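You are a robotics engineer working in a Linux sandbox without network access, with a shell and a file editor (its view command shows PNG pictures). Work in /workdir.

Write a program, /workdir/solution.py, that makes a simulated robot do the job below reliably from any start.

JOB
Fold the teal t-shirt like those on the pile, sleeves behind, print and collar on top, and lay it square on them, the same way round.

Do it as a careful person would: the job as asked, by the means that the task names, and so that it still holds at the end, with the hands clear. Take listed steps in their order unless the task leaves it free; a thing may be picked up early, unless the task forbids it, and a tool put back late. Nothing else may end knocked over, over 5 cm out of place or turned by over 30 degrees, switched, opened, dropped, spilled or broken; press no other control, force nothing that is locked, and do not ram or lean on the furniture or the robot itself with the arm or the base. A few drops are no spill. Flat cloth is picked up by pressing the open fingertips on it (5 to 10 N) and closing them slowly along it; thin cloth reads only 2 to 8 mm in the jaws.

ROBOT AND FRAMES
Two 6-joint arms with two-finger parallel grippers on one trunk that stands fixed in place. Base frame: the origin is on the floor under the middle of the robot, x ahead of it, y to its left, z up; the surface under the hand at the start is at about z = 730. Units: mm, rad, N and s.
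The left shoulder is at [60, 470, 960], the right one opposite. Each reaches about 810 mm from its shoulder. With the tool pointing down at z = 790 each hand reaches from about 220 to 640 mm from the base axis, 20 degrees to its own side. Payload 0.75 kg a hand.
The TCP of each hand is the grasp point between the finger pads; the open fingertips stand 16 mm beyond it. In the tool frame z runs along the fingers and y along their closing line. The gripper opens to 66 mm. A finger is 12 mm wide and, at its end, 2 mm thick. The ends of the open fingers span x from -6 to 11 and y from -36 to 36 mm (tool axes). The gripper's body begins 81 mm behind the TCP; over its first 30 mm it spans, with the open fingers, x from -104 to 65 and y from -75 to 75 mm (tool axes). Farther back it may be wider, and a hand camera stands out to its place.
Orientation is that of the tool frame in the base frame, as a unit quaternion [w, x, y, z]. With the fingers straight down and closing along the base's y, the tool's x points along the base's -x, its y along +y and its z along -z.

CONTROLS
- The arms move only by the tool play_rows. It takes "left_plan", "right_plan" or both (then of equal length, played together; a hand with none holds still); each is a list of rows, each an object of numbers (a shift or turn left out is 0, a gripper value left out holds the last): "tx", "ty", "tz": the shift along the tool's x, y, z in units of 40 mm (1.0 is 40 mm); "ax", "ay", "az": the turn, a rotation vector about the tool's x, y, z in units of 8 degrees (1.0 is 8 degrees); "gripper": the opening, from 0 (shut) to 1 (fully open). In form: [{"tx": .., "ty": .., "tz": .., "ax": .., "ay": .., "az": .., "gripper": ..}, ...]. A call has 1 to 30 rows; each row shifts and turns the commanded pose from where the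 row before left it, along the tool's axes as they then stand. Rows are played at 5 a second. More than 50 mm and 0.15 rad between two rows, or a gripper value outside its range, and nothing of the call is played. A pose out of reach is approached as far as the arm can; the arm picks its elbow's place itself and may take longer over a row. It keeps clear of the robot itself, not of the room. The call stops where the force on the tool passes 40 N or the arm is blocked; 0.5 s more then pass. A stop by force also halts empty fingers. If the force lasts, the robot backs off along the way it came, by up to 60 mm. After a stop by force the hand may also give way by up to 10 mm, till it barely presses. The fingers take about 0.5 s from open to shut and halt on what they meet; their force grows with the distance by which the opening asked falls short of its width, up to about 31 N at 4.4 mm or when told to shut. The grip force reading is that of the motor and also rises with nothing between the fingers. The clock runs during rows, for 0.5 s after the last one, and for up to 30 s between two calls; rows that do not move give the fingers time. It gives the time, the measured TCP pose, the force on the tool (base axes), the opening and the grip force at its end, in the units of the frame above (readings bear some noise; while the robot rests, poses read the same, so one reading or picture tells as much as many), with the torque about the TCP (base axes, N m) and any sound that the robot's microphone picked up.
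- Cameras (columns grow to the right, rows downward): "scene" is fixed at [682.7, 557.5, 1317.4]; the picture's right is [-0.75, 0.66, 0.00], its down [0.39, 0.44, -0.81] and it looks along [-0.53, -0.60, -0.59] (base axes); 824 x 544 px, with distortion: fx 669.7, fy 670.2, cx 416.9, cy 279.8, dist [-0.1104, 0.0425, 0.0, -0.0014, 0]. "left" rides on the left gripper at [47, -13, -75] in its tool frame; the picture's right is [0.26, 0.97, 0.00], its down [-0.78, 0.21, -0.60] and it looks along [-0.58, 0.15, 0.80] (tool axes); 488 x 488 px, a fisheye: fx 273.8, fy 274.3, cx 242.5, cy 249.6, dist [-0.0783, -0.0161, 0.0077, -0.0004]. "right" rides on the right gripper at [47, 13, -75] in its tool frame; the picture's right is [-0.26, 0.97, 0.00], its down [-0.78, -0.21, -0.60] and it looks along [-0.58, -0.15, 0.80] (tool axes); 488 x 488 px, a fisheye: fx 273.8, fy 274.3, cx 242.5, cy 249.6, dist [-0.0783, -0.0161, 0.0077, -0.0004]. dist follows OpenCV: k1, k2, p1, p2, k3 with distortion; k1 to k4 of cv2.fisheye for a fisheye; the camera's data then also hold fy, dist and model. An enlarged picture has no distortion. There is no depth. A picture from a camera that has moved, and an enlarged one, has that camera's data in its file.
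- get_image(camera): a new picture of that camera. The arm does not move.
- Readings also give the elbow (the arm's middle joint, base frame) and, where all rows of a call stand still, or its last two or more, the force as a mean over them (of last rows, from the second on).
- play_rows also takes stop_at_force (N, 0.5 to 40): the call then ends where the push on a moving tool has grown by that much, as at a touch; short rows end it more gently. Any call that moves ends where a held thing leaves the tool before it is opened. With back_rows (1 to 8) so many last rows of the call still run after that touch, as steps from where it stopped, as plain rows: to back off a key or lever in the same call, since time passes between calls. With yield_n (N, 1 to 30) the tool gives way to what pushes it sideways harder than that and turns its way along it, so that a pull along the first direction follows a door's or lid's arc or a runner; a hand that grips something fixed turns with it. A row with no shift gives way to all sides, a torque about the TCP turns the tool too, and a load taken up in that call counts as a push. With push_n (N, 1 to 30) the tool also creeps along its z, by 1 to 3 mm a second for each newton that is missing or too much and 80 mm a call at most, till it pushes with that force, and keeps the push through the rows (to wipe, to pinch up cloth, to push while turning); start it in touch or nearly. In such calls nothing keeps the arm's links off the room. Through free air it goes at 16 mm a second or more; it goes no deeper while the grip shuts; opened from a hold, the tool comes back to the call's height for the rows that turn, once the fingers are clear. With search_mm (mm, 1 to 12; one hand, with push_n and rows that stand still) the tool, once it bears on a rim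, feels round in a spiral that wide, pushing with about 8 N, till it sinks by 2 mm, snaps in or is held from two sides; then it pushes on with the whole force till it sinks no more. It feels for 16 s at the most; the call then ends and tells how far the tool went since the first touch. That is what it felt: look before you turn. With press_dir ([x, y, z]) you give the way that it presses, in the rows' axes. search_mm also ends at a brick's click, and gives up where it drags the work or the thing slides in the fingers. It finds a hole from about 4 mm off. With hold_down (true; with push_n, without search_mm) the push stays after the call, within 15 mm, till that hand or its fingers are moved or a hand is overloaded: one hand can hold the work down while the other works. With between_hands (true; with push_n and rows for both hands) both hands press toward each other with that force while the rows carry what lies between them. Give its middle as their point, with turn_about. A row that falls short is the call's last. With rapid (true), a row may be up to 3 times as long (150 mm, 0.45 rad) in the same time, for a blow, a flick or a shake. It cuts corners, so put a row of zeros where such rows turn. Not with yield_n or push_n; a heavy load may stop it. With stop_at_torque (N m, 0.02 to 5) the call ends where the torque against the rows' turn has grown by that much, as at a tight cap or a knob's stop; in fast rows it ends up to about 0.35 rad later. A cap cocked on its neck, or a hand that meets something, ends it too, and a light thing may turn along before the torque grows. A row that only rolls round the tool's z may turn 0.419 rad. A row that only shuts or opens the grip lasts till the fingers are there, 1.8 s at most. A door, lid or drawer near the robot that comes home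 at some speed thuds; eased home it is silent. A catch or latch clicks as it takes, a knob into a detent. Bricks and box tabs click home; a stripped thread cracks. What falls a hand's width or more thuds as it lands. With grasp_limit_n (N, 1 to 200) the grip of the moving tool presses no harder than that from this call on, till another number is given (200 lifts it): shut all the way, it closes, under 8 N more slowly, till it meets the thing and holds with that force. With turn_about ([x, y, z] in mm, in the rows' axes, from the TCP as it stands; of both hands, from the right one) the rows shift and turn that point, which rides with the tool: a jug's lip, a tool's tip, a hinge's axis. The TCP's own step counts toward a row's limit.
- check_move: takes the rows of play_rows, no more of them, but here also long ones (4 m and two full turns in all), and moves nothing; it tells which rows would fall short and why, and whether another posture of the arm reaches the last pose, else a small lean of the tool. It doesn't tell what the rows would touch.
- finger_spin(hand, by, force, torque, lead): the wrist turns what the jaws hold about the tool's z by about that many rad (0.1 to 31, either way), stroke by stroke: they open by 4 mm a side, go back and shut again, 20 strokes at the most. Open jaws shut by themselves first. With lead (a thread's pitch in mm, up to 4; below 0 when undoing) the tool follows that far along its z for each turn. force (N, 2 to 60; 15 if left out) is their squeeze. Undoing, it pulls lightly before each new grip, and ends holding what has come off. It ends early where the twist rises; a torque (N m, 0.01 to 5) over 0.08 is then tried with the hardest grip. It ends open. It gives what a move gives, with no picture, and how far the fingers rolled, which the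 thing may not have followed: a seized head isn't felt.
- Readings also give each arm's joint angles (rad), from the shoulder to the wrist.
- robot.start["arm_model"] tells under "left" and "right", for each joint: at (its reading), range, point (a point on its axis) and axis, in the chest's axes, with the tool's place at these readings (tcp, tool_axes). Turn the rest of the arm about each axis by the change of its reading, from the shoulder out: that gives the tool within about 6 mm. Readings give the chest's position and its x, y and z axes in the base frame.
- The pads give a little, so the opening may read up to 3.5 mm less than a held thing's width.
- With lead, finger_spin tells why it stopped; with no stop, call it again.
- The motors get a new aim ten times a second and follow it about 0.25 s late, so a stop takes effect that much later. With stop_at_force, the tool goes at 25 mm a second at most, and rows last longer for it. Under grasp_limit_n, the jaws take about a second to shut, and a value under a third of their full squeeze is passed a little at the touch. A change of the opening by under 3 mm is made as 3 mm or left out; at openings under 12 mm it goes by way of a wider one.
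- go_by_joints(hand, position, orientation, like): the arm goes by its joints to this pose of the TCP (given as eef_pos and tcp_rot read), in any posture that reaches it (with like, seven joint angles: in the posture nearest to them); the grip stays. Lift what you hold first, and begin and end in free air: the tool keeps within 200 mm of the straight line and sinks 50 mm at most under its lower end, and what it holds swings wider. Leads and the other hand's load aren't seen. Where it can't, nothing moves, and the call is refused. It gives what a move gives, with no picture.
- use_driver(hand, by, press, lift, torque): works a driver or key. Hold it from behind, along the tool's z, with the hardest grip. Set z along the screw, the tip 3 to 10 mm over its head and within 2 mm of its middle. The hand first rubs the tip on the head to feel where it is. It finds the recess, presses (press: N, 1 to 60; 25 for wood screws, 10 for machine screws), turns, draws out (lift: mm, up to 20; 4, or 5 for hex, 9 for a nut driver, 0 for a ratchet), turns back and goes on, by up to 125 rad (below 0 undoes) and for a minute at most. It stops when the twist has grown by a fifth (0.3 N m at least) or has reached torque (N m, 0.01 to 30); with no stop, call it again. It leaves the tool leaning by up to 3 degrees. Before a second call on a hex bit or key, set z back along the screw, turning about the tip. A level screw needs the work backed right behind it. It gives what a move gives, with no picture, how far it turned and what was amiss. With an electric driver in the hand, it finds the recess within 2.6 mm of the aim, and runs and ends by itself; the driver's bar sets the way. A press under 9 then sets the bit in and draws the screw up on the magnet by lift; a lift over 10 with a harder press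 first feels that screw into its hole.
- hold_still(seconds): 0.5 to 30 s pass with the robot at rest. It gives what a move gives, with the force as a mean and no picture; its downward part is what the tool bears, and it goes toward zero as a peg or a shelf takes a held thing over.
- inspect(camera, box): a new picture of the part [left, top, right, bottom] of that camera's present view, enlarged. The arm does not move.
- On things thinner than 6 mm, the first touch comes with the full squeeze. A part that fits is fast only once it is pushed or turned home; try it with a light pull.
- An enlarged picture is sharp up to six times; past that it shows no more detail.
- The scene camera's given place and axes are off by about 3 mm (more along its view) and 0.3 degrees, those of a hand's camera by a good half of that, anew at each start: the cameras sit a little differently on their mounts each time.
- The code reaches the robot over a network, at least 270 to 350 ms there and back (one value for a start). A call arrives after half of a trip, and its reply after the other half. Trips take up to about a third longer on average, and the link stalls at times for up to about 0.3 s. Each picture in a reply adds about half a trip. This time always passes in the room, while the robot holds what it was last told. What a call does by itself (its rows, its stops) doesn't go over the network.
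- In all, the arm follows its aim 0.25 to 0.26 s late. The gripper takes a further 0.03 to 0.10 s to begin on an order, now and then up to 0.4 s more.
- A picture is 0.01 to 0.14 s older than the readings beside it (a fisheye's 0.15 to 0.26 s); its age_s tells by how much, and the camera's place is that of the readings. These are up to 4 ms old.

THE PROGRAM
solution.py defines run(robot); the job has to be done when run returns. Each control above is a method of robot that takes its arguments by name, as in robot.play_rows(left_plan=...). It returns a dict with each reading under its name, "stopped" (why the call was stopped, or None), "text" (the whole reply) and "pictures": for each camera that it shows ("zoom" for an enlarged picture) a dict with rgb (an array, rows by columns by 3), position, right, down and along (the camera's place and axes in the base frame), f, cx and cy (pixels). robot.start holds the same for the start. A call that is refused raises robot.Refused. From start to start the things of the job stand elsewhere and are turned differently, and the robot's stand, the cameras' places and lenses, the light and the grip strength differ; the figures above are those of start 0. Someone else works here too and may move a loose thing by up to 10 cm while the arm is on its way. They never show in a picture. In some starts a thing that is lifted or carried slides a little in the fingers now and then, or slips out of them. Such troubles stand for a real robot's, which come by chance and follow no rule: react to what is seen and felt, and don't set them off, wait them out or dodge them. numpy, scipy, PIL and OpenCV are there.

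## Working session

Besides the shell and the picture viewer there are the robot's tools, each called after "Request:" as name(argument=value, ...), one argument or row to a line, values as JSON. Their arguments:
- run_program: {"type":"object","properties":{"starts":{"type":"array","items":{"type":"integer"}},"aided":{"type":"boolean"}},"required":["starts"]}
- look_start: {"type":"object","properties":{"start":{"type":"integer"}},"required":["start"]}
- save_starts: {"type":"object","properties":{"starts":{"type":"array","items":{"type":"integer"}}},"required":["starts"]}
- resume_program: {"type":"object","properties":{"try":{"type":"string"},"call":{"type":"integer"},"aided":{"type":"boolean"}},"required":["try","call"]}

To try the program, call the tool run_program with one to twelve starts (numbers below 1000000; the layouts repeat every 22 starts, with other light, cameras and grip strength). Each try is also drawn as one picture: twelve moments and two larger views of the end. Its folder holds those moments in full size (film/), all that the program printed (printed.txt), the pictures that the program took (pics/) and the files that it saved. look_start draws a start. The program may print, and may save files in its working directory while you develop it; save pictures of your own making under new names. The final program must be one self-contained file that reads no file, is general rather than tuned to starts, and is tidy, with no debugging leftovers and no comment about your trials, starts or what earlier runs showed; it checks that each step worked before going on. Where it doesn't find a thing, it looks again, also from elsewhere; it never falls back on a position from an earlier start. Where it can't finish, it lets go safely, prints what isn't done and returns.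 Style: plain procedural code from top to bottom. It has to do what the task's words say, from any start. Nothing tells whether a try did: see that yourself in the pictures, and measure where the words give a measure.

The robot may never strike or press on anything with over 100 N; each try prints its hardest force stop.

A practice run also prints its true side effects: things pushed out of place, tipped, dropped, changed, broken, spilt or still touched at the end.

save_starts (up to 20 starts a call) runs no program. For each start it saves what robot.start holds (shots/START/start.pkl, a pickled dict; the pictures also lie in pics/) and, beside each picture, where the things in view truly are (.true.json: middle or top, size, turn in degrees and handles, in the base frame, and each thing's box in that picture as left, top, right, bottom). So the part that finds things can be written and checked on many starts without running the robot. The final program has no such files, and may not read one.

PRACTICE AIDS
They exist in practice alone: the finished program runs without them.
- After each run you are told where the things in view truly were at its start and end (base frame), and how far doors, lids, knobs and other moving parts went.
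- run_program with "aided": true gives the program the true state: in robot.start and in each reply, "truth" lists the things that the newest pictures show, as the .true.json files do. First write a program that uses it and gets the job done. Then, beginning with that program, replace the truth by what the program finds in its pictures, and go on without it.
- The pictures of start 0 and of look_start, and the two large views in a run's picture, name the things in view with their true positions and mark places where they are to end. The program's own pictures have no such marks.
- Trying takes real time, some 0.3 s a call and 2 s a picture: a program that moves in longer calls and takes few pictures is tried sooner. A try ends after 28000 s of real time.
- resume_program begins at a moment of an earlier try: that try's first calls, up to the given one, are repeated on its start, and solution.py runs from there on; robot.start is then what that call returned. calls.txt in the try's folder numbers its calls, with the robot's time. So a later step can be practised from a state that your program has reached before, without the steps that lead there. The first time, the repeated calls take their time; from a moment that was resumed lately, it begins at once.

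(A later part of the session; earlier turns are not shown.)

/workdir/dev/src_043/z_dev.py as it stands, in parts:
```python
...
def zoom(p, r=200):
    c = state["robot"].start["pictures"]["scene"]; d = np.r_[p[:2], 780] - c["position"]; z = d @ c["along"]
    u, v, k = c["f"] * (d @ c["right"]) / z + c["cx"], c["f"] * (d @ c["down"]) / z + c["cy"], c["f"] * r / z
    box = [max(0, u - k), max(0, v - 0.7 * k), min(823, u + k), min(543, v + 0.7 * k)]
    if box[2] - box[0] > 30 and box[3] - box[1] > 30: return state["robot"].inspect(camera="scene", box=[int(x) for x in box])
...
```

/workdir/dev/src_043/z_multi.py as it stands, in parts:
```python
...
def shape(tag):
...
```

```bash
cd /workdir/runs/044_*245; ls pics | grep png | tr '\n' ' '; echo; grep -v "press\|print\|pat" log.txt | cut -c1-230 | sed -n 1,60p
```

```text
000_left.png 000_right.png 000_scene.png 004_left.png 005_right.png 006_scene.png 007_scene.png 008_scene.png 010_scene.png 027_left.png 028_right.png 029_scene.png 030_scene.png 031_scene.png 033_scene.png 055_left.png 056_right.png 057_scene.png 058_scene.png 059_scene.png 061_scene.png 082_left.png 083_right.png 084_scene.png 085_scene.png 090_right.png 091_scene.png 092_scene.png 094_scene.png 103_right.png 104_scene.png 105_scene.png 107_scene.png 116_right.png 117_scene.png 120_right.png 121_scene.png 122_scene.png 125_left.png 126_right.png 127_scene.png 128_scene.png 131_scene.png 148_scene.png 153_scene.png 186_right.png 187_scene.png 190_zoom.png 191_right.png 192_scene.png 193_zoom.png 194_scene.png 197_scene.png 206_right.png 207_scene.png 208_scene.png 210_scene.png 219_right.png 220_scene.png 221_scene.png 223_scene.png 231_right.png 232_scene.png 235_zoom.png 236_right.png 237_scene.png 238_zoom.png 240_right.png 241_scene.png 
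flat [567.4 120.8  -8.4] {'left': array([ 2.8, -1. ,  5.3,  3.1, -1.2, -0.6]), 'right': array([-1.6, -3. , -0.5,  3.9,  0.2,  1.7])} {'left': 0.63, 'right': 0.66, 'scene': 0.5}
T flat top 739.0 corners [[254, 335], [206, 5], [537, -129], [609, 371]] own [[206, 5, 732], [254, 335, 732], [609, 371, 733], [537, -129, 733]] neck [660.0, 108.0, 732.0] open 1.0
changed [0, 37]
shut t=21/112  | l [353 296 733] e[ 6 -4  6] F[ 2 -1 10] w4.4 g13 | r [311  17 732] e[ 5  7 15] F[ 6 12 11] w4.0 g21
hem [267.7  -8.9 730. ] [307.2 322.8 730. ] 1.4 1.0
T dragged top 757.0 corners [[304, 307], [269, -7], [523, -125], [590, 375]] own [[269, -7, 737], [306, 306, 744], [590, 375, 733], [523, -125, 732]] neck [645.0, 113.0, 732.0] open 0.9
shut t=45/271  | l [328 295 733] e[ 5 -3  6] F[0 1 9] w3.5 g21 | r [293  15 732] e[ 4  6 16] F[ -7 -15  10] w3.1 g21
hung t=51/336  | l [ 232  231 1184] e[-2  0 -1] F[ -4   7 -12] w3.3 g21 | r [ 184  -47 1184] e[ 0  4 -8] F[ 7 22 17] w2.9 g21
laid t=60/434  | l [680 151 750] e[ 2 -3  6] F[ 4 -2  4] w3.3 g20 | r [ 629 -122  752] e[1 6 8] F[2 2 4] w2.9 g21
front [375.1  57.9 171.4]
T flipped top 760.0 corners [[416, 292], [329, -151], [639, -152], [698, 164]] own [[622, -145, 759], [677, 159, 745], [416, 292, 732], [342, -154, 743]] neck [279.0, 73.0, 732.0] open 0.9
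offsets {'left': 138.0, 'right': 139.0}
changed [0, 198]
shut t=82/550  | l [520 173 734] e[ 4 -4 10] F[ 7 -5 11] w3.7 g21 | r [466 -97 732] e[ 4  6 12] F[-12 -12   9] w3.1 g19
CP half 82.5
hung t=90/614  | l [218 312 985] e[-2  1 -6] F[ 1 -2 -8] w3.5 g21 | r [217  33 985] e[  1   1 -18] F[ 2  1 -8] w2.9 g18
halved t=99/695  | l [501 310 743] e[ 0 -2  5] F[-12   4   6] w3.5 g21 | r [500  34 741] e[ 2  4 10] F[4 5 4] w2.9 g19
front [406.8 170.  179.6]
T half top 761.0 corners [[480, 372], [370, 370], [332, 2], [512, 10]] own [[332, 2, 732], [337, 291, 732], [405, 342, 731], [434, 1, 731]] neck [303.0, 167.0, 733.0] open 0.5
fold 48.0 cloth to y -10.0
pile [ 480.4 -364.1   -6.9] [array([ 484., -367.,   -7.]), array([ 493., -382.,  -10.])]
push [ 90. 220.  24.   0.] [ 415.6 -153.8   -6.9] -13
down t=122/748  | l [332 329 995] e[ 2 -1 -5] F[ 6 -3  1] w65.6 g0 | r [ 512 -482  744] e[4 1 8] F[-13  -5  10] w65.8 g0
pushed t=128/759  | l [331 329 995] e[ 2 -1 -5] F[ 7 -2 -1] w65.6 g0 | r [ 448 -273  744] e[4 0 8] F[-11 -11   7] w66.0 g0
pushed t=129/761  | l [331 329 995] e[ 2 -1 -5] F[ 6 -3 -1] w65.6 g0 | r [ 447 -273  744] e[7 0 8] F[9 2 6] w66.0 g0
pile [ 432.6 -150.7   -7.3] [array([ 434., -152.,   -8.]), array([ 443., -177.,   -7.])]
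push [180.   20.    0.    0.8] [ 412.8 -148.3   -6.5] -18
down t=144/781  | l [331 329 996] e[ 1 -1 -4] F[ 4 -2 -1] w65.6 g0 | r [ 572 -160  733] e[ 5  0 -3] F[22 14 -2] w66.0 g0
pushed t=146/785  | l [331 329 996] e[ 1 -1 -4] F[ 4 -3  0] w65.6 g0 | r [ 556 -160  733] e[ 8 -4 -3] F[20 12 -3] w65.8 g0
pushed t=147/787  | l [331 329 996] e[ 1 -1 -4] F[ 4 -2  0] w65.6 g0 | r [ 548 -158  733] e[ 9 -7 -3] F[21 10 -2] w65.8 g0
pile [ 403.7 -146.7   -7.9] [array([ 404., -148.,   -8.]), array([ 419., -174.,   -8.])]
CP side 154.0
pile [ 403.9 -146.4   -7.9] [array([ 404., -148.,   -8.]), array([ 419., -174.,   -8.])]
front [407.  170.7 179.6]
T half top 761.0 corners [[480, 372], [370, 370], [332, 2], [512, 10]] own [[332, 2, 732], [337, 291, 732], [405, 342, 731], [434, 1, 731]] neck [303.0, 167.0, 733.0] open 0.5
fold 47.0 cloth to y -104.0
shut t=184/910  | l [510  64 737] e[ 5 -5 13] F[-16  15  11] w6.6 g13 | r [350  71 741] e[10 10 24] F[ 0  1 11] w6.4 g16
hung t=190/972  | l [ 510   80 1083] e[  1  -7 -26] F[ 4 -2 -5] w6.2 g11 | r [ 352   91 1085] e[  5   5 -25] F[ 3  4 -6] w6.2 g15
turned t=199/1071  | l [ 321  -67 1161] e[ 3 -1 -8] F[ -6  15 -13] w4.8 g21 | r [ 476 -100 1148] e[0 0 4] F[-17 -13 -14] w5.9 g14
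T turned top 1177.0 corners [[496, -47], [305, -58], [327, -125], [534, -135]] own [[498, -95, 1110], [501, -56, 934], [444, -118, 834], [427, -76, 1040]] neck [516.0, -123.0, 1089.0] open 0.1
CP lay 199.1
laid t=212/1225  | l [327 -47 792] e[  4   7 -22] F[ 2 -2 -8] w4.8 g21 | r [479 -80 791] e[-2  6  2] F[ 7 10  3] w5.9 g14
T laid top 821.0 corners [[301, -50], [306, -213], [488, -240], [533, -108]] own [[488, -119, 773], [464, -162, 778], [434, -78, 772], [419, -174, 790]] neck [514.0, -156.0, 773.0] open 0.2
pile [ 407.2 -162.1   -3.6] [array([ 404., -148.,   -8.]), array([ 419., -174.,   -8.])]
packet [  5.5 -15.1] 4.4
T laid top 807.0 corners [[299, -48], [298, -217], [491, -241], [499, -65]] own [[482, -119, 773], [463, -163, 776], [434, -78, 773], [417, -174, 786]] neck [505.0, -163.0, 773.0] open 0.3
S laid pile [array([ 404., -148.,   -8.]), array([ 419., -174.,   -8.])]
CP return 268.7
return [ 403.9 -146.4   -7.9] [ 486.4 -368.1   -6.9] 236.5
stroke [-90.  90.   0.  27.] 158.3 [8, 14, 23, 26, 26, 26]
down t=288/1474  | l [329 330 999] e[-1  0 -1] F[ 2 -1 -2] w66.0 g0 | r [357 -32 744] e[ 2  7 12] F[1 2 2] w66.0 g0
pushed t=290/1495  | l [329 330 999] e[-1  0 -1] F[ 2 -1  0] w66.0 g0 | r [ 321 -161  739] e[0 4 0] F[ 5 12 -5] w66.0 g0
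pushed t=291/1504  | l [329 330 999] e[-1  0 -1] F[ 2  0 -1] w66.0 g0 | r [ 320 -165  740] e[-1  4  1] F[ 7 14 -4] w66.0 g0
pile [ 416.2 -237.4   27.7] [array([ 409., -225.,   22.]), array([ 426., -224.,   17.])]
return [ 405.2 -225.7   23.4] [ 486.4 -368.1   -6.9] 172.7
stroke [-90.  160.    6.  -19.2] 34.6 [26, 26, 26, 26, 26, 26]
down t=313/1538  | l [ 329  330 1000] e[-1  0  0] F[ 1 -2  0] w66.0 g0 | r [ 374 -120  739] e[-7 11  0] F[ 7 21 -1] w65.8 g0
pushed t=315/1561  | l [ 329  330 1000] e[-1  0  0] F[0 0 0] w66.0 g0 | r [ 463 -260  738] e[-5 18  4] F[10 18  1] w65.6 g0
pushed t=316/1570  | l [ 329  330 1000] e[-1  0  0] F[ 1 -1  1] w66.0 g0 | r [ 467 -274  738] e[-5 22  4] F[11 17 -2] w65.3 g0
pile [ 440.7 -393.7    5.5] [array([ 445., -379.,    1.]), array([ 461., -377.,    0.])]
```

```bash
cd /workdir/dev; ls; cat top.py; cat an11.py; cat ../src/z_multi.py
```

```text
an10.py
an11.py
an12.py
an13.py
an14.py
an15.py
an16.py
an17.py
an4.py
an5.py
an6.py
an7.py
an8.py
an9.py
crop.py
dry.py
dry2.py
e1.py
e10.py
e11.py
e2.py
e3.py
e4.py
e5.py
e6.py
e7.py
e8.py
e9.py
fin.py
fm.py
geo.py
lay.py
lib0.py
lib1.py
lib2.py
mkres.py
mont.py
mont2.py
pl.sh
pl2.py
plan.py
prt.py
reg.py
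src_016
src_018
src_020
src_033
src_043
st2.py
st3.py
st4.py
stage.py
t1.py
t2.py
t3.py
t4.py
t5.py
t6.py
t7.py
tmpl.py
top.py
tv.py
# to-scale top views of the packet in the top slab's frame (1 px = 1 mm), slab outline overlaid
from st2 import *
import re
def render(d,f,P,C,z=795):
    c=cam(f); R,D=C['right']; p=tcp_of(c,'right') if False else None
    full=sorted(g for g in glob.glob(d+'/pics/*_right.png') if g<f)
    c0=dict(c); M=np.array(MOUNT['right'][1]); A=np.array([c['right'],c['down'],c['along']])
    p=c['position']-(A.T@np.linalg.inv(M.T))@MOUNT['right'][0]
    c['position']=p+D+R@(c['position']-p)
    for k in ('right','down','along'): c[k]=R@c[k]
    a,b=np.meshgrid(np.arange(150,-150,-1.),np.arange(125,-125,-1.),indexing='ij')
    X=np.r_[P[:2],z]+a[...,None]*heading(P[2])+b[...,None]*heading(P[2]+90)
    u,v,ok=geo.project(c,X); im=cv2.remap(c['rgb'],np.float32(u),np.float32(v),cv2.INTER_LINEAR).copy()
    cv2.rectangle(im,(125-94,150-114),(125+94,150+114),(255,0,0),1)
    return im
if __name__=='__main__':
    ims=[]; k=int(os.environ.get('K',-1))
    for d in sys.argv[1:]:
        z=[f for f in sorted(glob.glob(d+'/pics/*zoom.png')) if cam(f)['position'][2]<1200]
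        if not z: continue
        t=open(d+'/log.txt').read(); S=re.findall(r'^S .*pile \[array\(\[(.*?)\]',t,re.M) or re.findall(r'^pile .*?array\(\[(.*?)\]',t.split('\npacket')[0],re.M)[-1:]+re.findall(r'^pile .*?array\(\[(.*?)\]',t,re.M)[-1:]+re.findall(r'^endpile .*?array\(\[(.*?)\]',t,re.M)
        for i in ([k] if k!=99 else range(len(z))):
            im=render(d,z[i],np.array(eval(S[i])),calib2(d)); cv2.putText(im,d.split('start')[1],(3,14),0,0.5,(0,0,255),2); ims.append(im)
    n=int(os.environ.get('N',4))
    while len(ims)%n: ims.append(ims[0]*0)
    geo.save('/workdir/pics/m.png',np.vstack([np.hstack(ims[i:i+n]) for i in range(0,len(ims),n)]))
exec(open('an5.py').read().split('for d in sys.argv')[0])
def corners(l): return np.array(eval(re.search(r'corners (\[\[.*?\]\])',l).group(1)),float)
def quad(F,l):
    ab=np.array([within(F,q) for q in corners(l)]); return [ab[np.argmax(ab@np.array(w))] for w in ((-1,1),(1,1),(-1,-1),(1,-1))]
R=[]
f=lambda *v:' '.join('%4.0f'%x for x in np.hstack(v))
print('run      | doubled: foldA    foldB     hemA      hemB      slvB    neck | w     | hands L  R        | laid nearA farA nearB farB hemA hemB slvB neck | pat nearB farB | print')
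for d in sys.argv[1:]:
    L=open(d+'/log.txt').read().splitlines()
    try:
        k=[k for k,l in enumerate(L) if l.startswith('turned')][0]; s=max(i for i in range(k) if L[i].startswith('shut'))
        G=arr(re.search(r'\[(.*?)\]',[l for l in L[:s] if l.startswith('front')][-1]).group(1)); H=[l for l in L[:s] if l.startswith('T half')][-1]
        q=quad(G,H); o=[np.array(within(G,p)) for p in own(H)]; n=np.array(within(G,neck(H)))
        S=arr(re.findall(r'array\(\[(.*?)\]',[l for l in L if l.startswith('S laid')][0])[0]); T=[l for l in L[k:] if l.startswith('T laid')]
        h=[np.array(within(S,p)) for p in hands([l for l in L[k:] if l.startswith('laid')][0])]
        q1=quad(S,T[0]); q2=quad(S,T[-1]); o2=[np.array(within(S,p)) for p in own(T[-1])]; n2=np.array(within(S,neck(T[-1])))
        pk=arr(re.search(r'\[(.*?)\]',[l for l in L if l.startswith('packet')][0]).group(1)); pr=arr(re.search(r'\[(.*?)\]',[l for l in L if l.startswith('pile')][len([l for l in L[:k] if l.startswith('pile')])]).group(1))
        pr=np.r_[within(S,pr),pr[2]-S[2]]
        print(d.split('/')[-1].replace('start','').ljust(7),'|',f(q[0],q[2],o[0],o[1],o[2],n[1]),'|',f(h[0],h[1]),'|',f(q1[2][1],q1[3][1]),'|',f(*q2),'|',f(o2[0],o2[1],o2[2],n2),'|',f(pr))
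        R.append(np.hstack([q[0],q[2],o[0],o[1],o[2],n[1],h[0],h[1],q1[2][1],q1[3][1],*q2,o2[0],o2[1],o2[2],n2,pr]))
    except Exception as e: print(d,repr(e))
R=np.array(R); print('mean     ',f(R.mean(0))); print('sd       ',f(R.std(0))); np.save('/tmp/R.npy',R)

def both(R, L=None): return list(zip(L or R, R))
T = TO_AND_FRO
def pts(*R, dl=6): return [((b, h + dl), (b, h)) for b, h in R]
VARS = {
 "A": (T, 12),
 "far": (T[:2] + pts((70, 208), (-114, 203), dl=5) + pts((-118, 188), (-106, 170), dl=0) + T[6:], 12),
 "high": (T[:2] + pts((70, 226), (-88, 221), dl=5) + T[4:], 12),
 "short": (pts((90, 335), (70, 250), dl=0) + pts((40, 216)) + T[3:], 12),
 "quick": (T, 20),
 "nodip": (T[:4] + pts((-85, 170), dl=0) + T[6:], 12),
}
REPEAT = 2
def shape(tag):
    rep = state["robot"].get_image(camera="scene"); S = state["pile"]
    t = [a for a in rep.get("truth", []) if a["name"] == "teal t-shirt"]
    s = sorted([(a["centre"][2], np.r_[a["centre"][:2], a["yaw"] + 90]) for a in rep.get("truth", []) if a["name"].startswith("folded")], key=lambda v: -v[0])
    if s and s[0][0] > 755: S = s[0][1]
    if t:
        t = t[0]; ab = np.array([within(S, q) for q in t["corners"]])
        log("V", tag, np.hstack([*[ab[np.argmax(ab @ np.array(w))] for w in ((-1, 1), (1, 1), (-1, -1), (1, -1))], *[within(S, p) for p in t["own_corners"][1:3]], within(S, t["neck"]),
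            *[np.r_[within(S, pose_of(h)[0]), pose_of(h)[0][2] - PILE_TOP] for h in HANDS], S - state["pile"]]).round().astype(int).tolist())
_fold = fold_onto_pile
def fold_onto_pile(end, half):
    checkpoint("multi", end, half)
    rng = np.random.default_rng(int(abs(end[0]) * 1000))
    for name in [n for _ in range(REPEAT) for n in rng.permutation(list(VARS))]:
        way, pace = VARS[name]
        stations = [{hand: in_file(end, half, aside, PILE_TOP + height, 1)[hand] for hand, (aside, height) in zip(HANDS, points)} for points in way]
        move(*stations, pace=pace); shape(name); check_hold()
        move(*[in_file(end, half, b, PILE_TOP + h, 1) for b, h in ((50, 130), (30, 300), (60, 375))], pace=28); jaws(0)
    _fold(end, half)
```

```bash
cd /workdir/dev; cat > seq.py <<'E'
# crops of the scene pictures around the work for given runs
import sys,glob,cv2,numpy as np
rows=[]
for d in sys.argv[1:]:
    z=sorted(glob.glob(d+'/pics/*zoom.png')); first=z[0].split('/')[-1]
    sc=[f for f in sorted(glob.glob(d+'/pics/*scene.png')) if f.split('/')[-1]<first]
    L=[f for f in sorted(glob.glob(d+'/pics/*left.png'))]; Rr=[f for f in sorted(glob.glob(d+'/pics/*right.png'))]
    lastL=L[-1]; n=int(lastL.split('/')[-1][:3]); r=d+'/pics/%03d_right.png'%(n+1)
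    ims=[cv2.resize(cv2.imread(r),(360,360))]
    for f in sc[-3:-1]: ims.append(cv2.resize(cv2.imread(f)[0:360,150:510],(360,360)))
    im=cv2.imread(z[1]); ims.append(cv2.resize(im,(int(360*im.shape[1]/im.shape[0]),360))[:,:500])
    row=np.hstack(ims); rows.append(np.pad(row,((0,0),(0,1580-row.shape[1]),(0,0))))
cv2.imwrite('/workdir/pics/m.png',np.vstack(rows))
E
python3 seq.py ../runs/044_*245 ../runs/044_*251 ../runs/044_*249
```

```text
(no output)
```

View /workdir/pics/m.png

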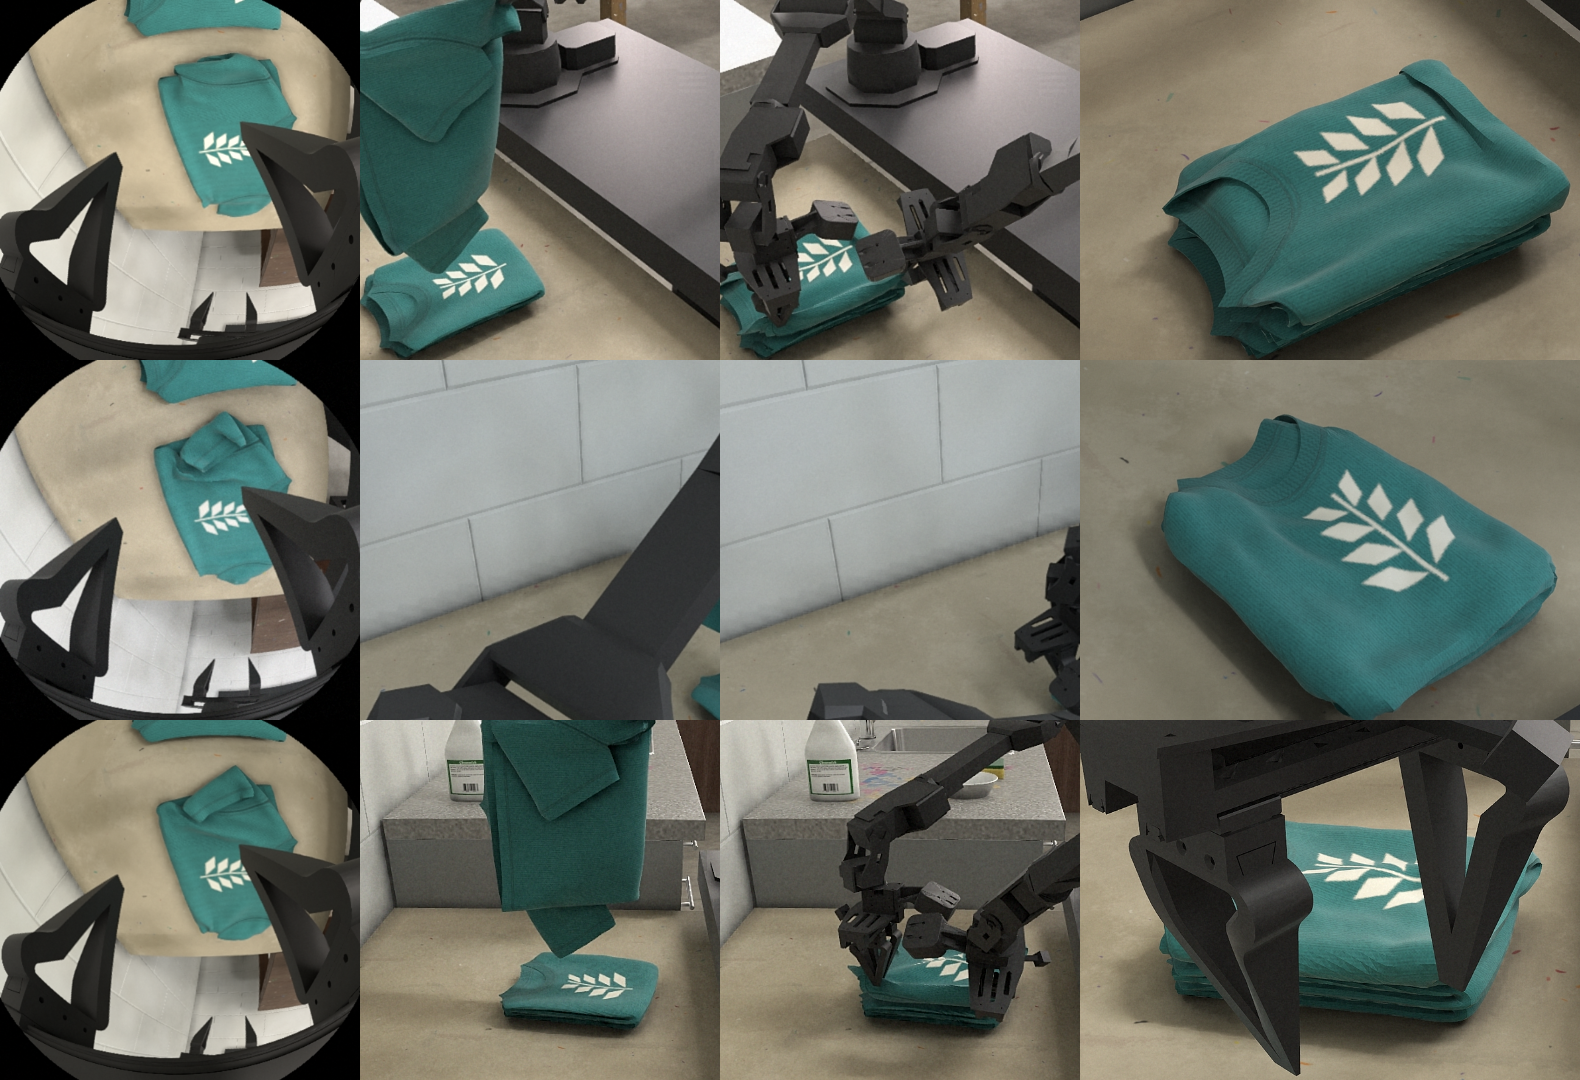

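```bash
cd /workdir/dev; cat > seq.py <<'E'
import sys,glob,cv2,numpy as np
rows=[]
for d in sys.argv[1:]:
    z=sorted(glob.glob(d+'/pics/*zoom.png')); first=z[0].split('/')[-1]
    sc=[f for f in sorted(glob.glob(d+'/pics/*scene.png')) if f.split('/')[-1]<first]
    rows.append(np.hstack([cv2.imread(f) for f in sc[-3:-1]]))
cv2.imwrite('/workdir/pics/m.png',np.vstack(rows))
E
python3 seq.py ../runs/044_*251; grep "^T \|^shut\|^turned\|^laid\|^hung" ../runs/044_*251/log.txt | cut -c1-220; cat ../src/z_film.py ../src/z_lay2.py; cat mkres.py
```

```text
T flat top 738.0 corners [[556, 394], [224, 264], [267, -67], [622, -106]] own [[267, -67, 732], [224, 264, 732], [556, 394, 733], [622, -106, 733]] neck [676.0, 155.0, 732.0] open 1.0
shut t=24/173  | l [330 252 731] e[ 6 -5  8] F[ 1  0 11] w8.6 g5 | r [369 -27 732] e[ 5  5 12] F[ 5  6 10] w3.1 g33
T dragged top 756.0 corners [[538, 394], [266, 262], [307, -52], [607, -104]] own [[307, -52, 739], [269, 260, 746], [538, 394, 732], [607, -104, 732]] neck [659.0, 158.0, 732.0] open 0.9
shut t=51/349  | l [291 256 731] e[ 8 -5  8] F[ 2 -1 13] w2.9 g32 | r [325 -26 732] e[ 5  7 12] F[ 2  4 11] w4.2 g10
hung t=57/419  | l [ 234  233 1184] e[-2  2  1] F[ -6  11 -14] w2.7 g34 | r [ 184  -49 1181] e[  0   4 -12] F[ 1  0 -7] w3.6 g9
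laid t=67/529  | l [679 151 748] e[ 1 -4  4] F[ 7 -4  4] w2.7 g33 | r [ 630 -123  752] e[2 5 8] F[7 5 5] w3.6 g8
T flipped top 763.0 corners [[388, 269], [320, -135], [639, -148], [704, 164]] own [[637, -143, 756], [696, 154, 750], [367, 238, 753], [339, -143, 746]] neck [274.0, 90.0, 732.0] open 1.0
shut t=90/656  | l [520 182 731] e[ 3 -8 11] F[ 7 -7 11] w3.4 g33 | r [460 -89 733] e[ 3  7 12] F[-9 -7 11] w3.2 g33
hung t=97/742  | l [218 313 986] e[-3  0 -5] F[-1  2 -8] w3.4 g33 | r [217  31 988] e[  2   2 -12] F[ -2 -11  -9] w3.2 g33
T half top 768.0 corners [[506, 334], [394, 387], [335, 2], [511, 13]] own [[335, 2, 732], [322, 272, 732], [396, 367, 731], [372, 16, 754]] neck [302.0, 160.0, 733.0] open 0.5
T half top 768.0 corners [[506, 334], [394, 387], [335, 2], [511, 13]] own [[335, 2, 732], [322, 272, 732], [396, 367, 731], [372, 16, 754]] neck [302.0, 160.0, 733.0] open 0.5
shut t=175/1061  | l [508  64 733] e[ 6 -3 13] F[-9  9 10] w8.1 g5 | r [347  65 735] e[ 4  8 15] F[ -4 -12  10] w5.5 g24
hung t=181/1119  | l [ 508   83 1087] e[  2  -2 -22] F[-3  3 -9] w4.2 g33 | r [ 348   85 1084] e[  5   5 -26] F[ 3  7 -3] w5.5 g23
turned t=191/1210  | l [ 281  -91 1147] e[ 3 -1 -5] F[ 5 -8  9] w3.8 g32 | r [ 442  -87 1142] e[  2   7 -12] F[ -5  -4 -10] w4.9 g23
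T turned top 1169.0 corners [[445, -30], [251, -93], [304, -155], [500, -84]] own [[454, -70, 1113], [452, -42, 915], [420, -112, 828], [362, -62, 1031]] neck [477.0, -85.0, 1084.0] open 0.1
laid t=203/1356  | l [279 -65 795] e[ -3   7 -25] F[-1  3 -8] w3.6 g32 | r [444 -67 797] e[1 5 6] F[5 5 4] w4.9 g22
T laid top 818.0 corners [[490, -74], [255, -65], [280, -238], [498, -182]] own [[452, -86, 774], [432, -143, 776], [385, -86, 772], [366, -155, 792]] neck [483.0, -128.0, 781.0] open 0.3
T laid top 810.0 corners [[446, -48], [254, -61], [275, -241], [496, -187]] own [[444, -88, 773], [430, -144, 779], [384, -86, 773], [364, -157, 792]] neck [478.0, -142.0, 774.0] open 0.3
T home top 810.0 corners [[490, -204], [300, -248], [351, -422], [560, -332]] own [[492, -244, 773], [488, -301, 778], [434, -251, 773], [425, -324, 792]] neck [536.0, -292.0, 773.0] open 0.3
T end top 810.0 corners [[490, -204], [300, -248], [351, -422], [560, -332]] own [[492, -244, 773], [488, -301, 778], [434, -251, 773], [425, -324, 792]] neck [536.0, -292.0, 773.0] open 0.3

import sys
FILM = {"fold_in_half": 3, "fold_onto_pile": 3}
_move = move
def snap(tag, p, r):
    c = state["robot"].start["pictures"]["scene"]; d = p - c["position"]; z = d @ c["along"]
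    u, v, k = c["f"] * (d @ c["right"]) / z + c["cx"], c["f"] * (d @ c["down"]) / z + c["cy"], c["f"] * r / z
    box = [max(0, u - k), max(0, v - 0.8 * k), min(823, u + k), min(543, v + 0.8 * k)]
    rep = state["robot"].inspect(camera="scene", box=[int(x) for x in box])
    t = [a for a in rep.get("truth", []) if a["name"] == "teal t-shirt"]
    log("F", tag, [pose_of(h)[0].round().astype(int).tolist() for h in HANDS], *([np.array(t[0]["own_corners"], int).tolist(), t[0]["neck"]] if t else []))
def move(*stations, pace=20, opening=None):
    who = sys._getframe(1).f_code.co_name
    if who not in FILM or pace > 15: return _move(*stations, pace=pace, opening=opening)
    path = in_steps(state["aim"], stations, pace, 0.12); n = FILM[who]
    p = np.array([340, 170, 820.]) if who == "fold_in_half" else np.r_[state["pile"][:2], 840]
    if not state.get(who): state[who] = 1; snap(who, p, 250 if who == "fold_in_half" else 200)
    for i in range(0, len(path), n):
        _move(*path[i:i + n], pace=pace + 1, opening=opening); snap(who, p, 250 if who == "fold_in_half" else 200)
def return_pile(): pass

def run(robot):
    end, half = resume(robot); log("pile", state["pile"], [state["pile"]])
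    stations = [{hand: in_file(end, half, aside, PILE_TOP + height, 1)[hand] for hand, (aside, height) in zip(HANDS, points)} for points in TO_AND_FRO]
    path = in_steps(state["aim"], stations, 12, 0.12)
    for i in range(0, len(path), 4):
        move(*path[i:i + 4], pace=13); picture("left"); log("F", i, *[np.r_[within(state["pile"], pose_of(h)[0]), pose_of(h)[0][2] - PILE_TOP].round() for h in HANDS])
    settle(stations[-1]); picture("left")
# mkres.py tag runs... : writes src/z_cp.py with the states to resume from; prints try and call
import sys,re,os,pickle,numpy as np
tag,runs=sys.argv[1],sys.argv[2:]
from st2 import calib2
G={}; exec(open('/workdir/src/a_base.py').read()+open('/workdir/src/c_move.py').read()+open('/workdir/src/e_job.py').read(),G); G['log']=lambda *a:None
arr=lambda s:np.array(s.replace(',',' ').split(),float)
T={}
for d in runs:
    calls=[l.split() for l in open(d+'/calls.txt') if re.match(r'\d+ ',l)]
    f=d+'/cp_%s.pkl'%tag
    if os.path.exists(f): t,keep,args=pickle.load(open(f,'rb'))
    else:
        L=open(d+'/log.txt').read().splitlines(); k=[i for i,l in enumerate(L) if l.startswith('turned')][0]
        last=lambda p:[l for l in L[:k] if l.startswith(p)][-1]
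        pile=arr(re.search(r'\[(.*?)\]',last('pile')).group(1)); fold=-70-float(last('fold').split()[1])
        g=(61,min(fold+16,-99)); end=np.array([*G['at'](pile,np.mean(g)-(fold+104)/2+2,0)[:2],pile[2]+357])
        h=[arr(x) for x in re.findall(r'\| [lr] \[(.*?)\]',last('shut'))]; half=np.linalg.norm((h[0]-h[1])[:2])/2+1
        C=calib2(d); G['state']['error']=err={s:(C[s][1],C[s][0]) for s in C if s!='scene'}
        st=G['in_file'](end,half,60,772+375,1); P=[arr(x) for x in re.findall(r'\| [lr] \[(.*?)\]',L[k])]; E=[arr(x) for x in re.findall(r' e\[(.*?)\]',L[k])]
        aim={s:(p-e,st[s][1]) for s,p,e in zip(('left','right'),P,E)}
        keep=dict(error=err,pile=pile,aim=aim,command={s:G['as_read'](s,a[0],G['eased'](s,*a)) for s,a in aim.items()}); args=(end,half)
        t=float(re.search(r't=(\d+)',L[k]).group(1)); t=min((float(c[1]) for c in calls if c[3]=='play_rows'),key=lambda x:abs(x-t))
    c=min((c for c in calls if c[3]=='play_rows'),key=lambda c:abs(float(c[1])-t)); T[os.path.basename(d)]=(t,keep,args); print(os.path.basename(d),'call',c[0],t)
open('/workdir/src/z_cp.py','w').write('\nCP = pickle.loads(%r)\n'%pickle.dumps(T))
```

View /workdir/pics/m.png

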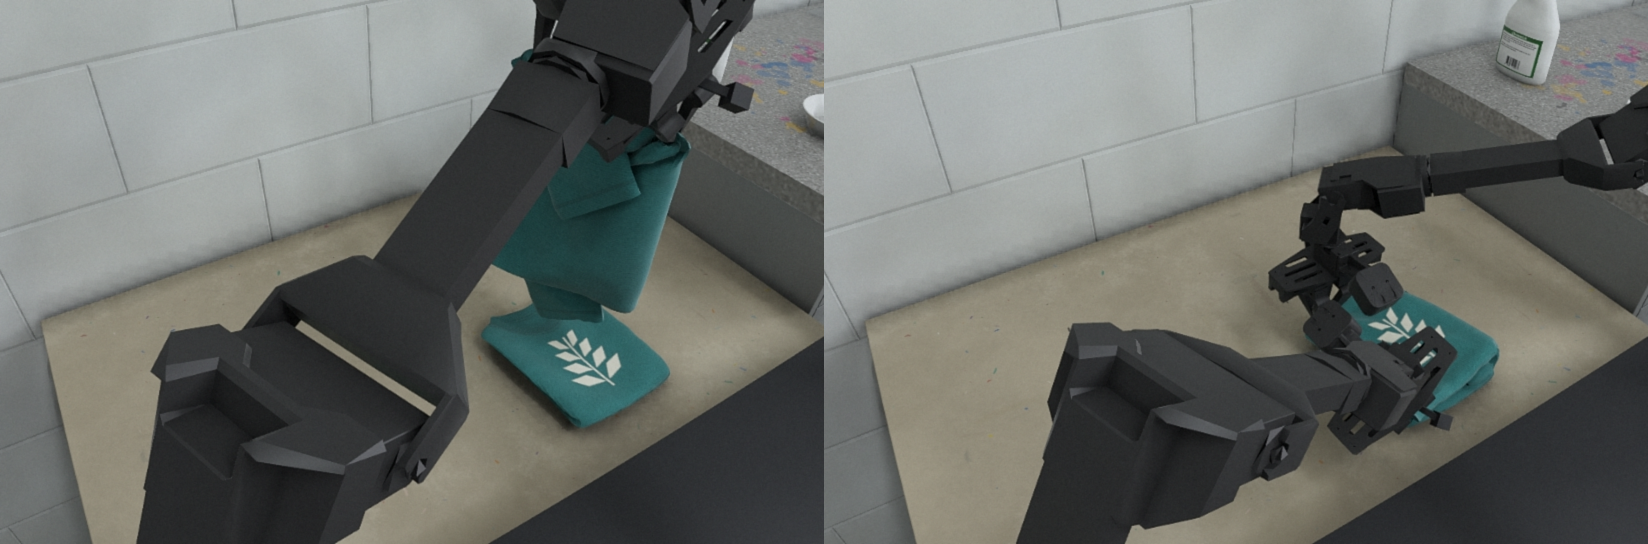

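```bash
cd /workdir/runs/043_*241; cut -c1-250 log.txt | head -30; cut -c1-200 calls.txt | sed -n 1,45p; cat printed.txt | head; grep -l "SLIP\|slip" ../*/log.txt ../*/printed.txt 2>/dev/null; grep -h "^STOP" ../*/log.txt | cut -c1-60 | sed 's/t=.*//' | sort | uniq -c
```

```text
flat [605.3 131.9   1.8] {'left': array([-1.3,  5.4,  2.9, -4. ,  0.5, -3.5]), 'right': array([-4.4, -4.6, -0.2,  1.6,  0.2,  1.2])} {'left': 0.62, 'right': 0.54, 'scene': 0.68}
T flat top 738.0 corners [[604, 387], [261, 290], [273, -43], [622, -117]] own [[273, -43, 732], [261, 290, 732], [604, 387, 733], [622, -117, 733]] neck [701.0, 138.0, 732.0] open 1.0
   press {'l': (array([ 1., -1.,  3.]), 12.7), 'r': (array([1., 1., 7.]), 5.5)}
   press {'r': (array([1., 0., 4.]), 6.4)}
   press {'r': (array([1., 0., 3.]), 9.4)}
shut t=24/103  | l [279 263 733] e[ 6 -3  6] F[ 2 -2 11] w9.0 g3 | r [288 -20 733] e[ 4  5 13] F[-1 -2 12] w8.4 g3
STOP stopped in row 4 (left hand): the held thing left the tool; the commanded pose is now the measured one t=26/130 stopped in row 4 (left hand): the held thing  | l [302 271 783] e[0 0 0] F[ 0 -1  0] w0.0 g3 | r [312 -27 771] e[0 0 0] F[4 6 1] w3.6
hung t=31/194  | l [ 234  232 1183] e[-2  4  0] F[ -4  10 -14] w0.0 g3 | r [ 184  -49 1182] e[ -1   4 -12] F[ 1  2 -6] w3.6 g23
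TROUBLE the shirt slipped out of the left hand
T end top 844.0 corners [[217, 97], [163, 64], [199, -99], [312, -7]] own [[176, -67, 795], [210, -44, 762], [228, 92, 732], [203, -69, 783]] neck [203.0, -4.0, 705.0] open 0.2
endpile []
end t=40/285  | l [232 236 935] e[-1  3 -9] F[ 0  0 -8] w40.0 g0 | r [184 -54 929] e[  0  -4 -14] F[ 0  0 -8] w39.8 g0
1 4.1 s play_rows
2 5.1 s play_rows
3 5.4 s get_image
4 6.0 s get_image
5 6.4 s get_image
6 7.7 s get_image
7 8.2 s get_image
8 10.5 s play_rows
9 10.9 s get_image
10 12.6 s play_rows
11 14.0 s play_rows
12 15.1 s play_rows
13 16.2 s play_rows
14 17.6 s play_rows
15 23.5 s play_rows
16 25.5 s play_rows
17 29.8 s play_rows
18 30.8 s play_rows
19 35.3 s play_rows
20 37.4 s play_rows
21 39.6 s play_rows
22 39.9 s get_image
23 40.4 s get_image
Not done: the shirt is not folded and stacked - the shirt slipped out of the left hand
../017_start55/log.txt
../043_start241/log.txt
../017_start55/printed.txt
../043_start241/printed.txt
     30 STOP 
      3 STOP stopped in row 1 (left hand): the held thing left the t
      2 STOP stopped in row 1 (right hand): the force on the tool pa
      1 STOP stopped in row 10 (right hand): the force on the tool p
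      1 STOP stopped in row 4 (left hand): the held thing left the t
      3 STOP stopped in row 4 (right hand): the force on the tool pa
      1 STOP stopped in row 6 (right hand): the force on the tool pa
```

```bash
cd /workdir/runs; grep -l "held thing" */log.txt; for f in $(grep -l "held thing" */log.txt | grep -v 043); do echo $f; grep -B2 -A1 "held thing" $f | cut -c1-300; done; echo; grep -h "^shut" 044_*/log.txt | sed 's/.*| l \[\(.*\)\] e.*F\(.*\) | r \[\(.*\)\] e.*F/\1 \2 | \3 /' | awk '{printf "%s\n",$0}' | cut -c1-110
```

```text
041_start200/log.txt
042_start214/log.txt
042_start215/log.txt
043_start241/log.txt
041_start200/log.txt
   press {'l': (array([ 3., -1.,  3.]), 24.9), 'r': (array([1., 0., 3.]), 6.2)}
   press {'r': (array([1., 1., 3.]), 10.9)}
STOP stopped in row 1 (left hand): the held thing left the tool; the commanded pose is now the measured one t=17/48 stopped in row 1 (left hand): the held thing  | l [283 305 733] e[0 0 0] F[ 1 -2  7] w16.6 g2 | r [291  23 733] e[0 0 0] F[-3 -9  2] w16.9 g1
shut t=21/89  | l [284 305 733] e[0 0 0] F[-2  3  3] w2.9 g19 | r [291  24 733] e[0 0 0] F[2 5 0] w3.6 g25
042_start214/log.txt
   press {'r': (array([-1., -0.,  1.]), 8.2)}
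   press {'r': (array([0., 2., 1.]), 11.5)}
STOP stopped in row 1 (left hand): the held thing left the tool; the commanded pose is now the measured one t=19/48 stopped in row 1 (left hand): the held thing  | l [373 297 732] e[0 0 0] F[ 3 -3  3] w17.0 g2 | r [297  26 731] e[0 0 0] F[-3 -8  3] w16.3 g1
shut t=24/103  | l [373 296 733] e[0 0 0] F[ 3 -2  2] w3.0 g33 | r [297  26 731] e[0 0 0] F[1 5 0] w3.4 g29
042_start215/log.txt
   press {'r': (array([ 2.,  2., -0.]), 9.3), 'l': (array([ 0., -1., -4.]), 11.6)}
   press {'r': (array([ 2.,  3., -1.]), 12.8), 'l': (array([ 3., -3., -5.]), 12.2)}
STOP stopped in row 1 (left hand): the held thing left the tool; the commanded pose is now the measured one t=166/713 stopped in row 1 (left hand): the held thing  | l [499  67 734] e[0 0 0] F[-18  17   2] w25.2 g1 | r [338  75 737] e[0 0 0] F[ -4 -13   3] w25.2 g0
shut t=172/756  | l [500  66 736] e[ 1 -1  2] F[-13  13   2] w5.4 g20 | r [339  75 737] e[0 0 0] F[0 1 0] w7.1 g5

345 296 732 [ 0  1 16] w8.1 g6 | 291  20 734 [ 2  5 11] w7.8 g4
337 290 732 [ 1  2 14] w8.8 g5 | 284  12 734 [ 1 -2  8] w7.8 g5
506 189 733 [ 6 -3 11] w3.4 g33 | 446 -80 734 [ 7  8 12] w8.6 g4
501  64 735 [ 4 -3 10] w5.7 g23 | 340  73 735 [ 0 -1  8] w6.2 g21
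287 251 732 [ 2 -3 10] w4.5 g11 | 343 -26 734 [ 0  1 11] w7.8 g6
284 244 733 [-1  0 14] w3.2 g33 | 343 -31 734 [ 2  4 11] w3.4 g33
523 182 732 [-2  1 10] w4.6 g10 | 465 -87 733 [ 9  9 10] w8.1 g3
510  65 734 [-6  7 12] w6.6 g17 | 351  67 740 [-1 -4 10] w8.5 g4
288 299 732 [ 2 -2 18] w3.2 g30 | 294  17 733 [-1 -2  9] w3.5 g30
294 301 733 [ 2 -2 13] w6.1 g4 | 301  19 733 [-4 -7  9] w3.5 g20
526 171 732 [-2  0  7] w2.2 g20 | 474 -96 732 [-5 -4 12] w8.5 g3
504  68 733 [ 17 -14  12] w7.0 g19 | 344  75 741 [-1 -5 12] w5.8 g23
353 296 733 [ 2 -1 10] w4.4 g13 | 311  17 732 [ 6 12 11] w4.0 g21
328 295 733 [0 1 9] w3.5 g21 | 293  15 732 [ -7 -15  10] w3.1 g21
520 173 734 [ 7 -5 11] w3.7 g21 | 466 -97 732 [-12 -12   9] w3.1 g19
510  64 737 [-16  15  11] w6.6 g13 | 350  71 741 [ 0  1 11] w6.4 g16
270 219 733 [-3  4 10] w3.3 g27 | 316 -63 734 [-5 -6 10] w3.3 g28
518 181 733 [-6  4  8] w2.9 g14 | 462 -94 733 [-6 -4 10] w7.7 g4
501  63 735 [-6  6 11] w5.9 g28 | 340  77 740 [ 1 -3 12] w5.5 g28
342 242 731 [-3  2 14] w3.8 g20 | 301 -39 733 [-2 -2 10] w8.3 g4
329 241 731 [-2  0 13] w3.2 g9 | 287 -40 733 [ 4  4 10] w5.1 g13
530 193 731 [-8  4 10] w4.2 g6 | 459 -71 733 [-2 -1 12] w8.6 g4
506  68 732 [ 9 -5 15] w7.8 g2 | 345  72 734 [ -4 -14  10] w6.6 g9
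403 328 733 [ 0  0 12] w3.3 g32 | 317  58 731 [-4 -7 10] w4.2 g12
371 335 732 [ 2 -1 16] w3.3 g33 | 286  66 731 [ -6 -13  11] w7.2 g4
519 181 732 [-3  1 10] w3.4 g24 | 462 -92 732 [-1 -2 10] w2.5 g33
498  61 735 [ 4 -3 10] w6.6 g21 | 337  70 738 [ 4 13 13] w6.8 g16
316 284 733 [ 1 -1 12] w5.0 g9 | 306   2 732 [-2 -5  8] w3.6 g22
300 286 733 [ 1 -1 24] w3.6 g32 | 292   6 732 [-2 -1 10] w5.8 g4
523 179 733 [-7  5 10] w7.2 g3 | 470 -85 732 [ 3  5 10] w4.0 g6
505  67 734 [ 9 -6 11] w6.4 g18 | 345  72 741 [ 2 10 14] w6.2 g22
313 244 731 [-4  3 13] w2.6 g22 | 378 -31 730 [ -6 -10  10] w8.0 g3
291 240 731 [ 3  2 12] w8.6 g6 | 350 -36 731 [ -7 -10  10] w3.8 g17
508 170 732 [-2  1  9] w8.3 g3 |  456 -101  731 [-5 -3  9] w4.2 g6
516  67 734 [-8 10 11] w6.4 g15 | 356  67 739 [2 7 9] w6.1 g14
330 252 731 [ 1  0 11] w8.6 g5 | 369 -27 732 [ 5  6 10] w3.1 g33
291 256 731 [ 2 -1 13] w2.9 g32 | 325 -26 732 [ 2  4 11] w4.2 g10
520 182 731 [ 7 -7 11] w3.4 g33 | 460 -89 733 [-9 -7 11] w3.2 g33
508  64 733 [-9  9 10] w8.1 g5 | 347  65 735 [ -4 -12  10] w5.5 g24
321 225 734 [ 2 -2 15] w5.3 g8 | 384 -50 733 [-5 -8 10] w3.4 g29
279 218 734 [-2  0 12] w8.4 g4 | 349 -57 733 [-4 -4 11] w3.4 g28
513 175 734 [-4  2 10] w3.6 g30 | 457 -95 733 [ 4  6 10] w7.6 g4
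510  62 737 [-13  12  11] w5.3 g24 | 348  61 739 [-2 -8 10] w7.3 g8
287 262 732 [-2  3 12] w5.8 g4 | 294 -21 733 [-3 -7 10] w3.0 g33
529 182 732 [-4  2 11] w3.4 g22 | 467 -87 732 [ 7  7 11] w3.4 g26
509  64 734 [-1  2  9] w5.4 g23 | 349  70 741 [ 4 10 13] w6.2 g16
```

```bash
cd /workdir/runs; for s in 242 251; do grep "^shut" 044_*$s/log.txt | cut -c1-150; awk '{d=$2-p; p=$2; if (d>0.7 && $4=="play_rows") printf "%s:%.1f(%.1f) ", $1,$2,d}' 044_*$s/calls.txt | cut -c1-1000; echo; done; ls 044_*242
```

```text
shut t=26/195  | l [345 296 732] e[ 7 -3  9] F[ 0  1 16] w8.1 g6 | r [291  20 734] e[ 4  7 14] F[ 2  5 11] w7.8 g4
shut t=55/391  | l [337 290 732] e[ 9 -4  8] F[ 1  2 14] w8.8 g5 | r [284  12 734] e[ 9  6 14] F[ 1 -2  8] w7.8 g5
shut t=98/688  | l [506 189 733] e[ 4 -3  9] F[ 6 -3 11] w3.4 g33 | r [446 -80 734] e[ 4  8 14] F[ 7  8 12] w8.6 g4
shut t=183/1039  | l [501  64 735] e[ 7 -3 12] F[ 4 -3 10] w5.7 g23 | r [340  73 735] e[ 6  6 19] F[ 0 -1  8] w6.2 g21
1:4.1(4.1) 2:5.2(1.1) 8:11.2(2.4) 10:13.3(1.7) 11:14.9(1.6) 12:16.0(1.1) 13:17.0(1.0) 14:19.1(2.1) 15:24.9(5.8) 16:26.0(1.1) 17:28.7(2.7) 18:30.0(1.3) 19:32.1(2.1) 20:34.2(2.1) 21:35.3(1.1) 27:40.6(2.3) 29:42.7(1.7) 30:44.1(1.4) 31:45.2(1.1) 32:46.4(1.2) 33:47.9(1.5) 34:53.8(5.9) 35:54.9(1.1) 36:59.6(4.7) 37:60.7(1.1) 38:67.7(7.0) 39:70.0(2.3) 40:71.3(1.3) 41:74.0(2.7) 42:76.9(2.9) 43:78.1(1.2) 49:83.3(2.3) 51:85.5(1.7) 52:86.9(1.4) 53:88.1(1.2) 54:89.2(1.1) 55:90.5(1.3) 56:96.4(5.9) 57:97.5(1.1) 58:103.4(5.9) 59:104.5(1.1) 60:111.4(6.9) 61:112.9(1.5) 62:114.0(1.1) 63:115.5(1.5) 64:118.0(2.5) 65:119.9(1.9) 66:121.0(1.1) 71:126.2(2.7) 72:128.9(2.7) 73:130.0(1.1) 77:134.2(2.1) 79:136.7(2.1) 80:138.7(2.0) 81:143.7(5.0) 82:144.8(1.1) 83:147.3(2.5) 84:149.2(1.9) 85:150.3(1.1) 88:153.4(2.0) 89:154.6(1.2) 93:159.0(2.7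) 94:160.1(1.1) 99:166.5(4.0) 100:169.0(2.5) 102:171.3(1.8) 103:172.8(1.5) 104:173.9(1.1) 105:175.0(1.1) 106:176.0(1.0) 107:177.1(1.1) 108:178.3(1.2) 109:180.5(2.2) 110:182.2(1.7

shut t=24/173  | l [330 252 731] e[ 6 -5  8] F[ 1  0 11] w8.6 g5 | r [369 -27 732] e[ 5  5 12] F[ 5  6 10] w3.1 g33
shut t=51/349  | l [291 256 731] e[ 8 -5  8] F[ 2 -1 13] w2.9 g32 | r [325 -26 732] e[ 5  7 12] F[ 2  4 11] w4.2 g10
shut t=90/656  | l [520 182 731] e[ 3 -8 11] F[ 7 -7 11] w3.4 g33 | r [460 -89 733] e[ 3  7 12] F[-9 -7 11] w3.2 g33
shut t=175/1061  | l [508  64 733] e[ 6 -3 13] F[-9  9 10] w8.1 g5 | r [347  65 735] e[ 4  8 15] F[ -4 -12  10] w5.5 g24
1:4.3(4.3) 2:5.3(1.0) 8:10.8(2.2) 10:12.8(1.6) 11:14.3(1.5) 12:15.3(1.0) 13:16.4(1.1) 14:17.6(1.2) 15:23.4(5.8) 16:24.5(1.1) 17:26.5(2.0) 18:27.8(1.3) 19:29.8(2.0) 20:31.9(2.1) 21:32.9(1.0) 27:37.8(2.3) 29:39.7(1.6) 30:41.1(1.4) 31:42.2(1.1) 32:43.2(1.0) 33:44.5(1.3) 34:50.3(5.8) 35:51.4(1.1) 36:56.0(4.6) 37:57.1(1.1) 38:64.1(7.0) 39:66.6(2.5) 40:68.7(2.1) 41:71.5(2.8) 42:74.4(2.9) 43:75.4(1.0) 49:80.2(2.2) 51:82.2(1.6) 52:83.7(1.5) 53:84.7(1.0) 54:85.8(1.1) 55:87.0(1.2) 56:88.8(1.8) 57:89.9(1.1) 58:96.1(6.2) 59:97.2(1.1) 60:104.1(6.9) 61:105.4(1.3) 62:106.4(1.0) 63:108.1(1.7) 64:110.6(2.5) 65:112.4(1.8) 66:113.5(1.1) 71:118.1(2.6) 72:120.8(2.7) 73:121.8(1.0) 77:125.7(2.1) 79:128.0(2.0) 80:129.9(1.9) 81:134.7(4.8) 82:135.9(1.2) 83:138.3(2.4) 84:140.1(1.8) 85:141.2(1.1) 88:144.0(2.0) 89:145.0(1.0) 93:149.3(2.8) 94:150.4(1.1) 99:156.3(3.9) 100:158.7(2.4) 102:160.7(1.7) 103:162.1(1.4) 104:163.2(1.1) 105:164.2(1.0) 106:165.2(1.0) 107:166.3(1.1) 108:168.5(2.2) 109:174.4(5.9) 110:175.4(1.0) 

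calls.txt
cp_half.pkl
cp_lay.pkl
cp_return.pkl
cp_side.pkl
film
film.png
log.txt
pics
printed.txt
solution.py
```

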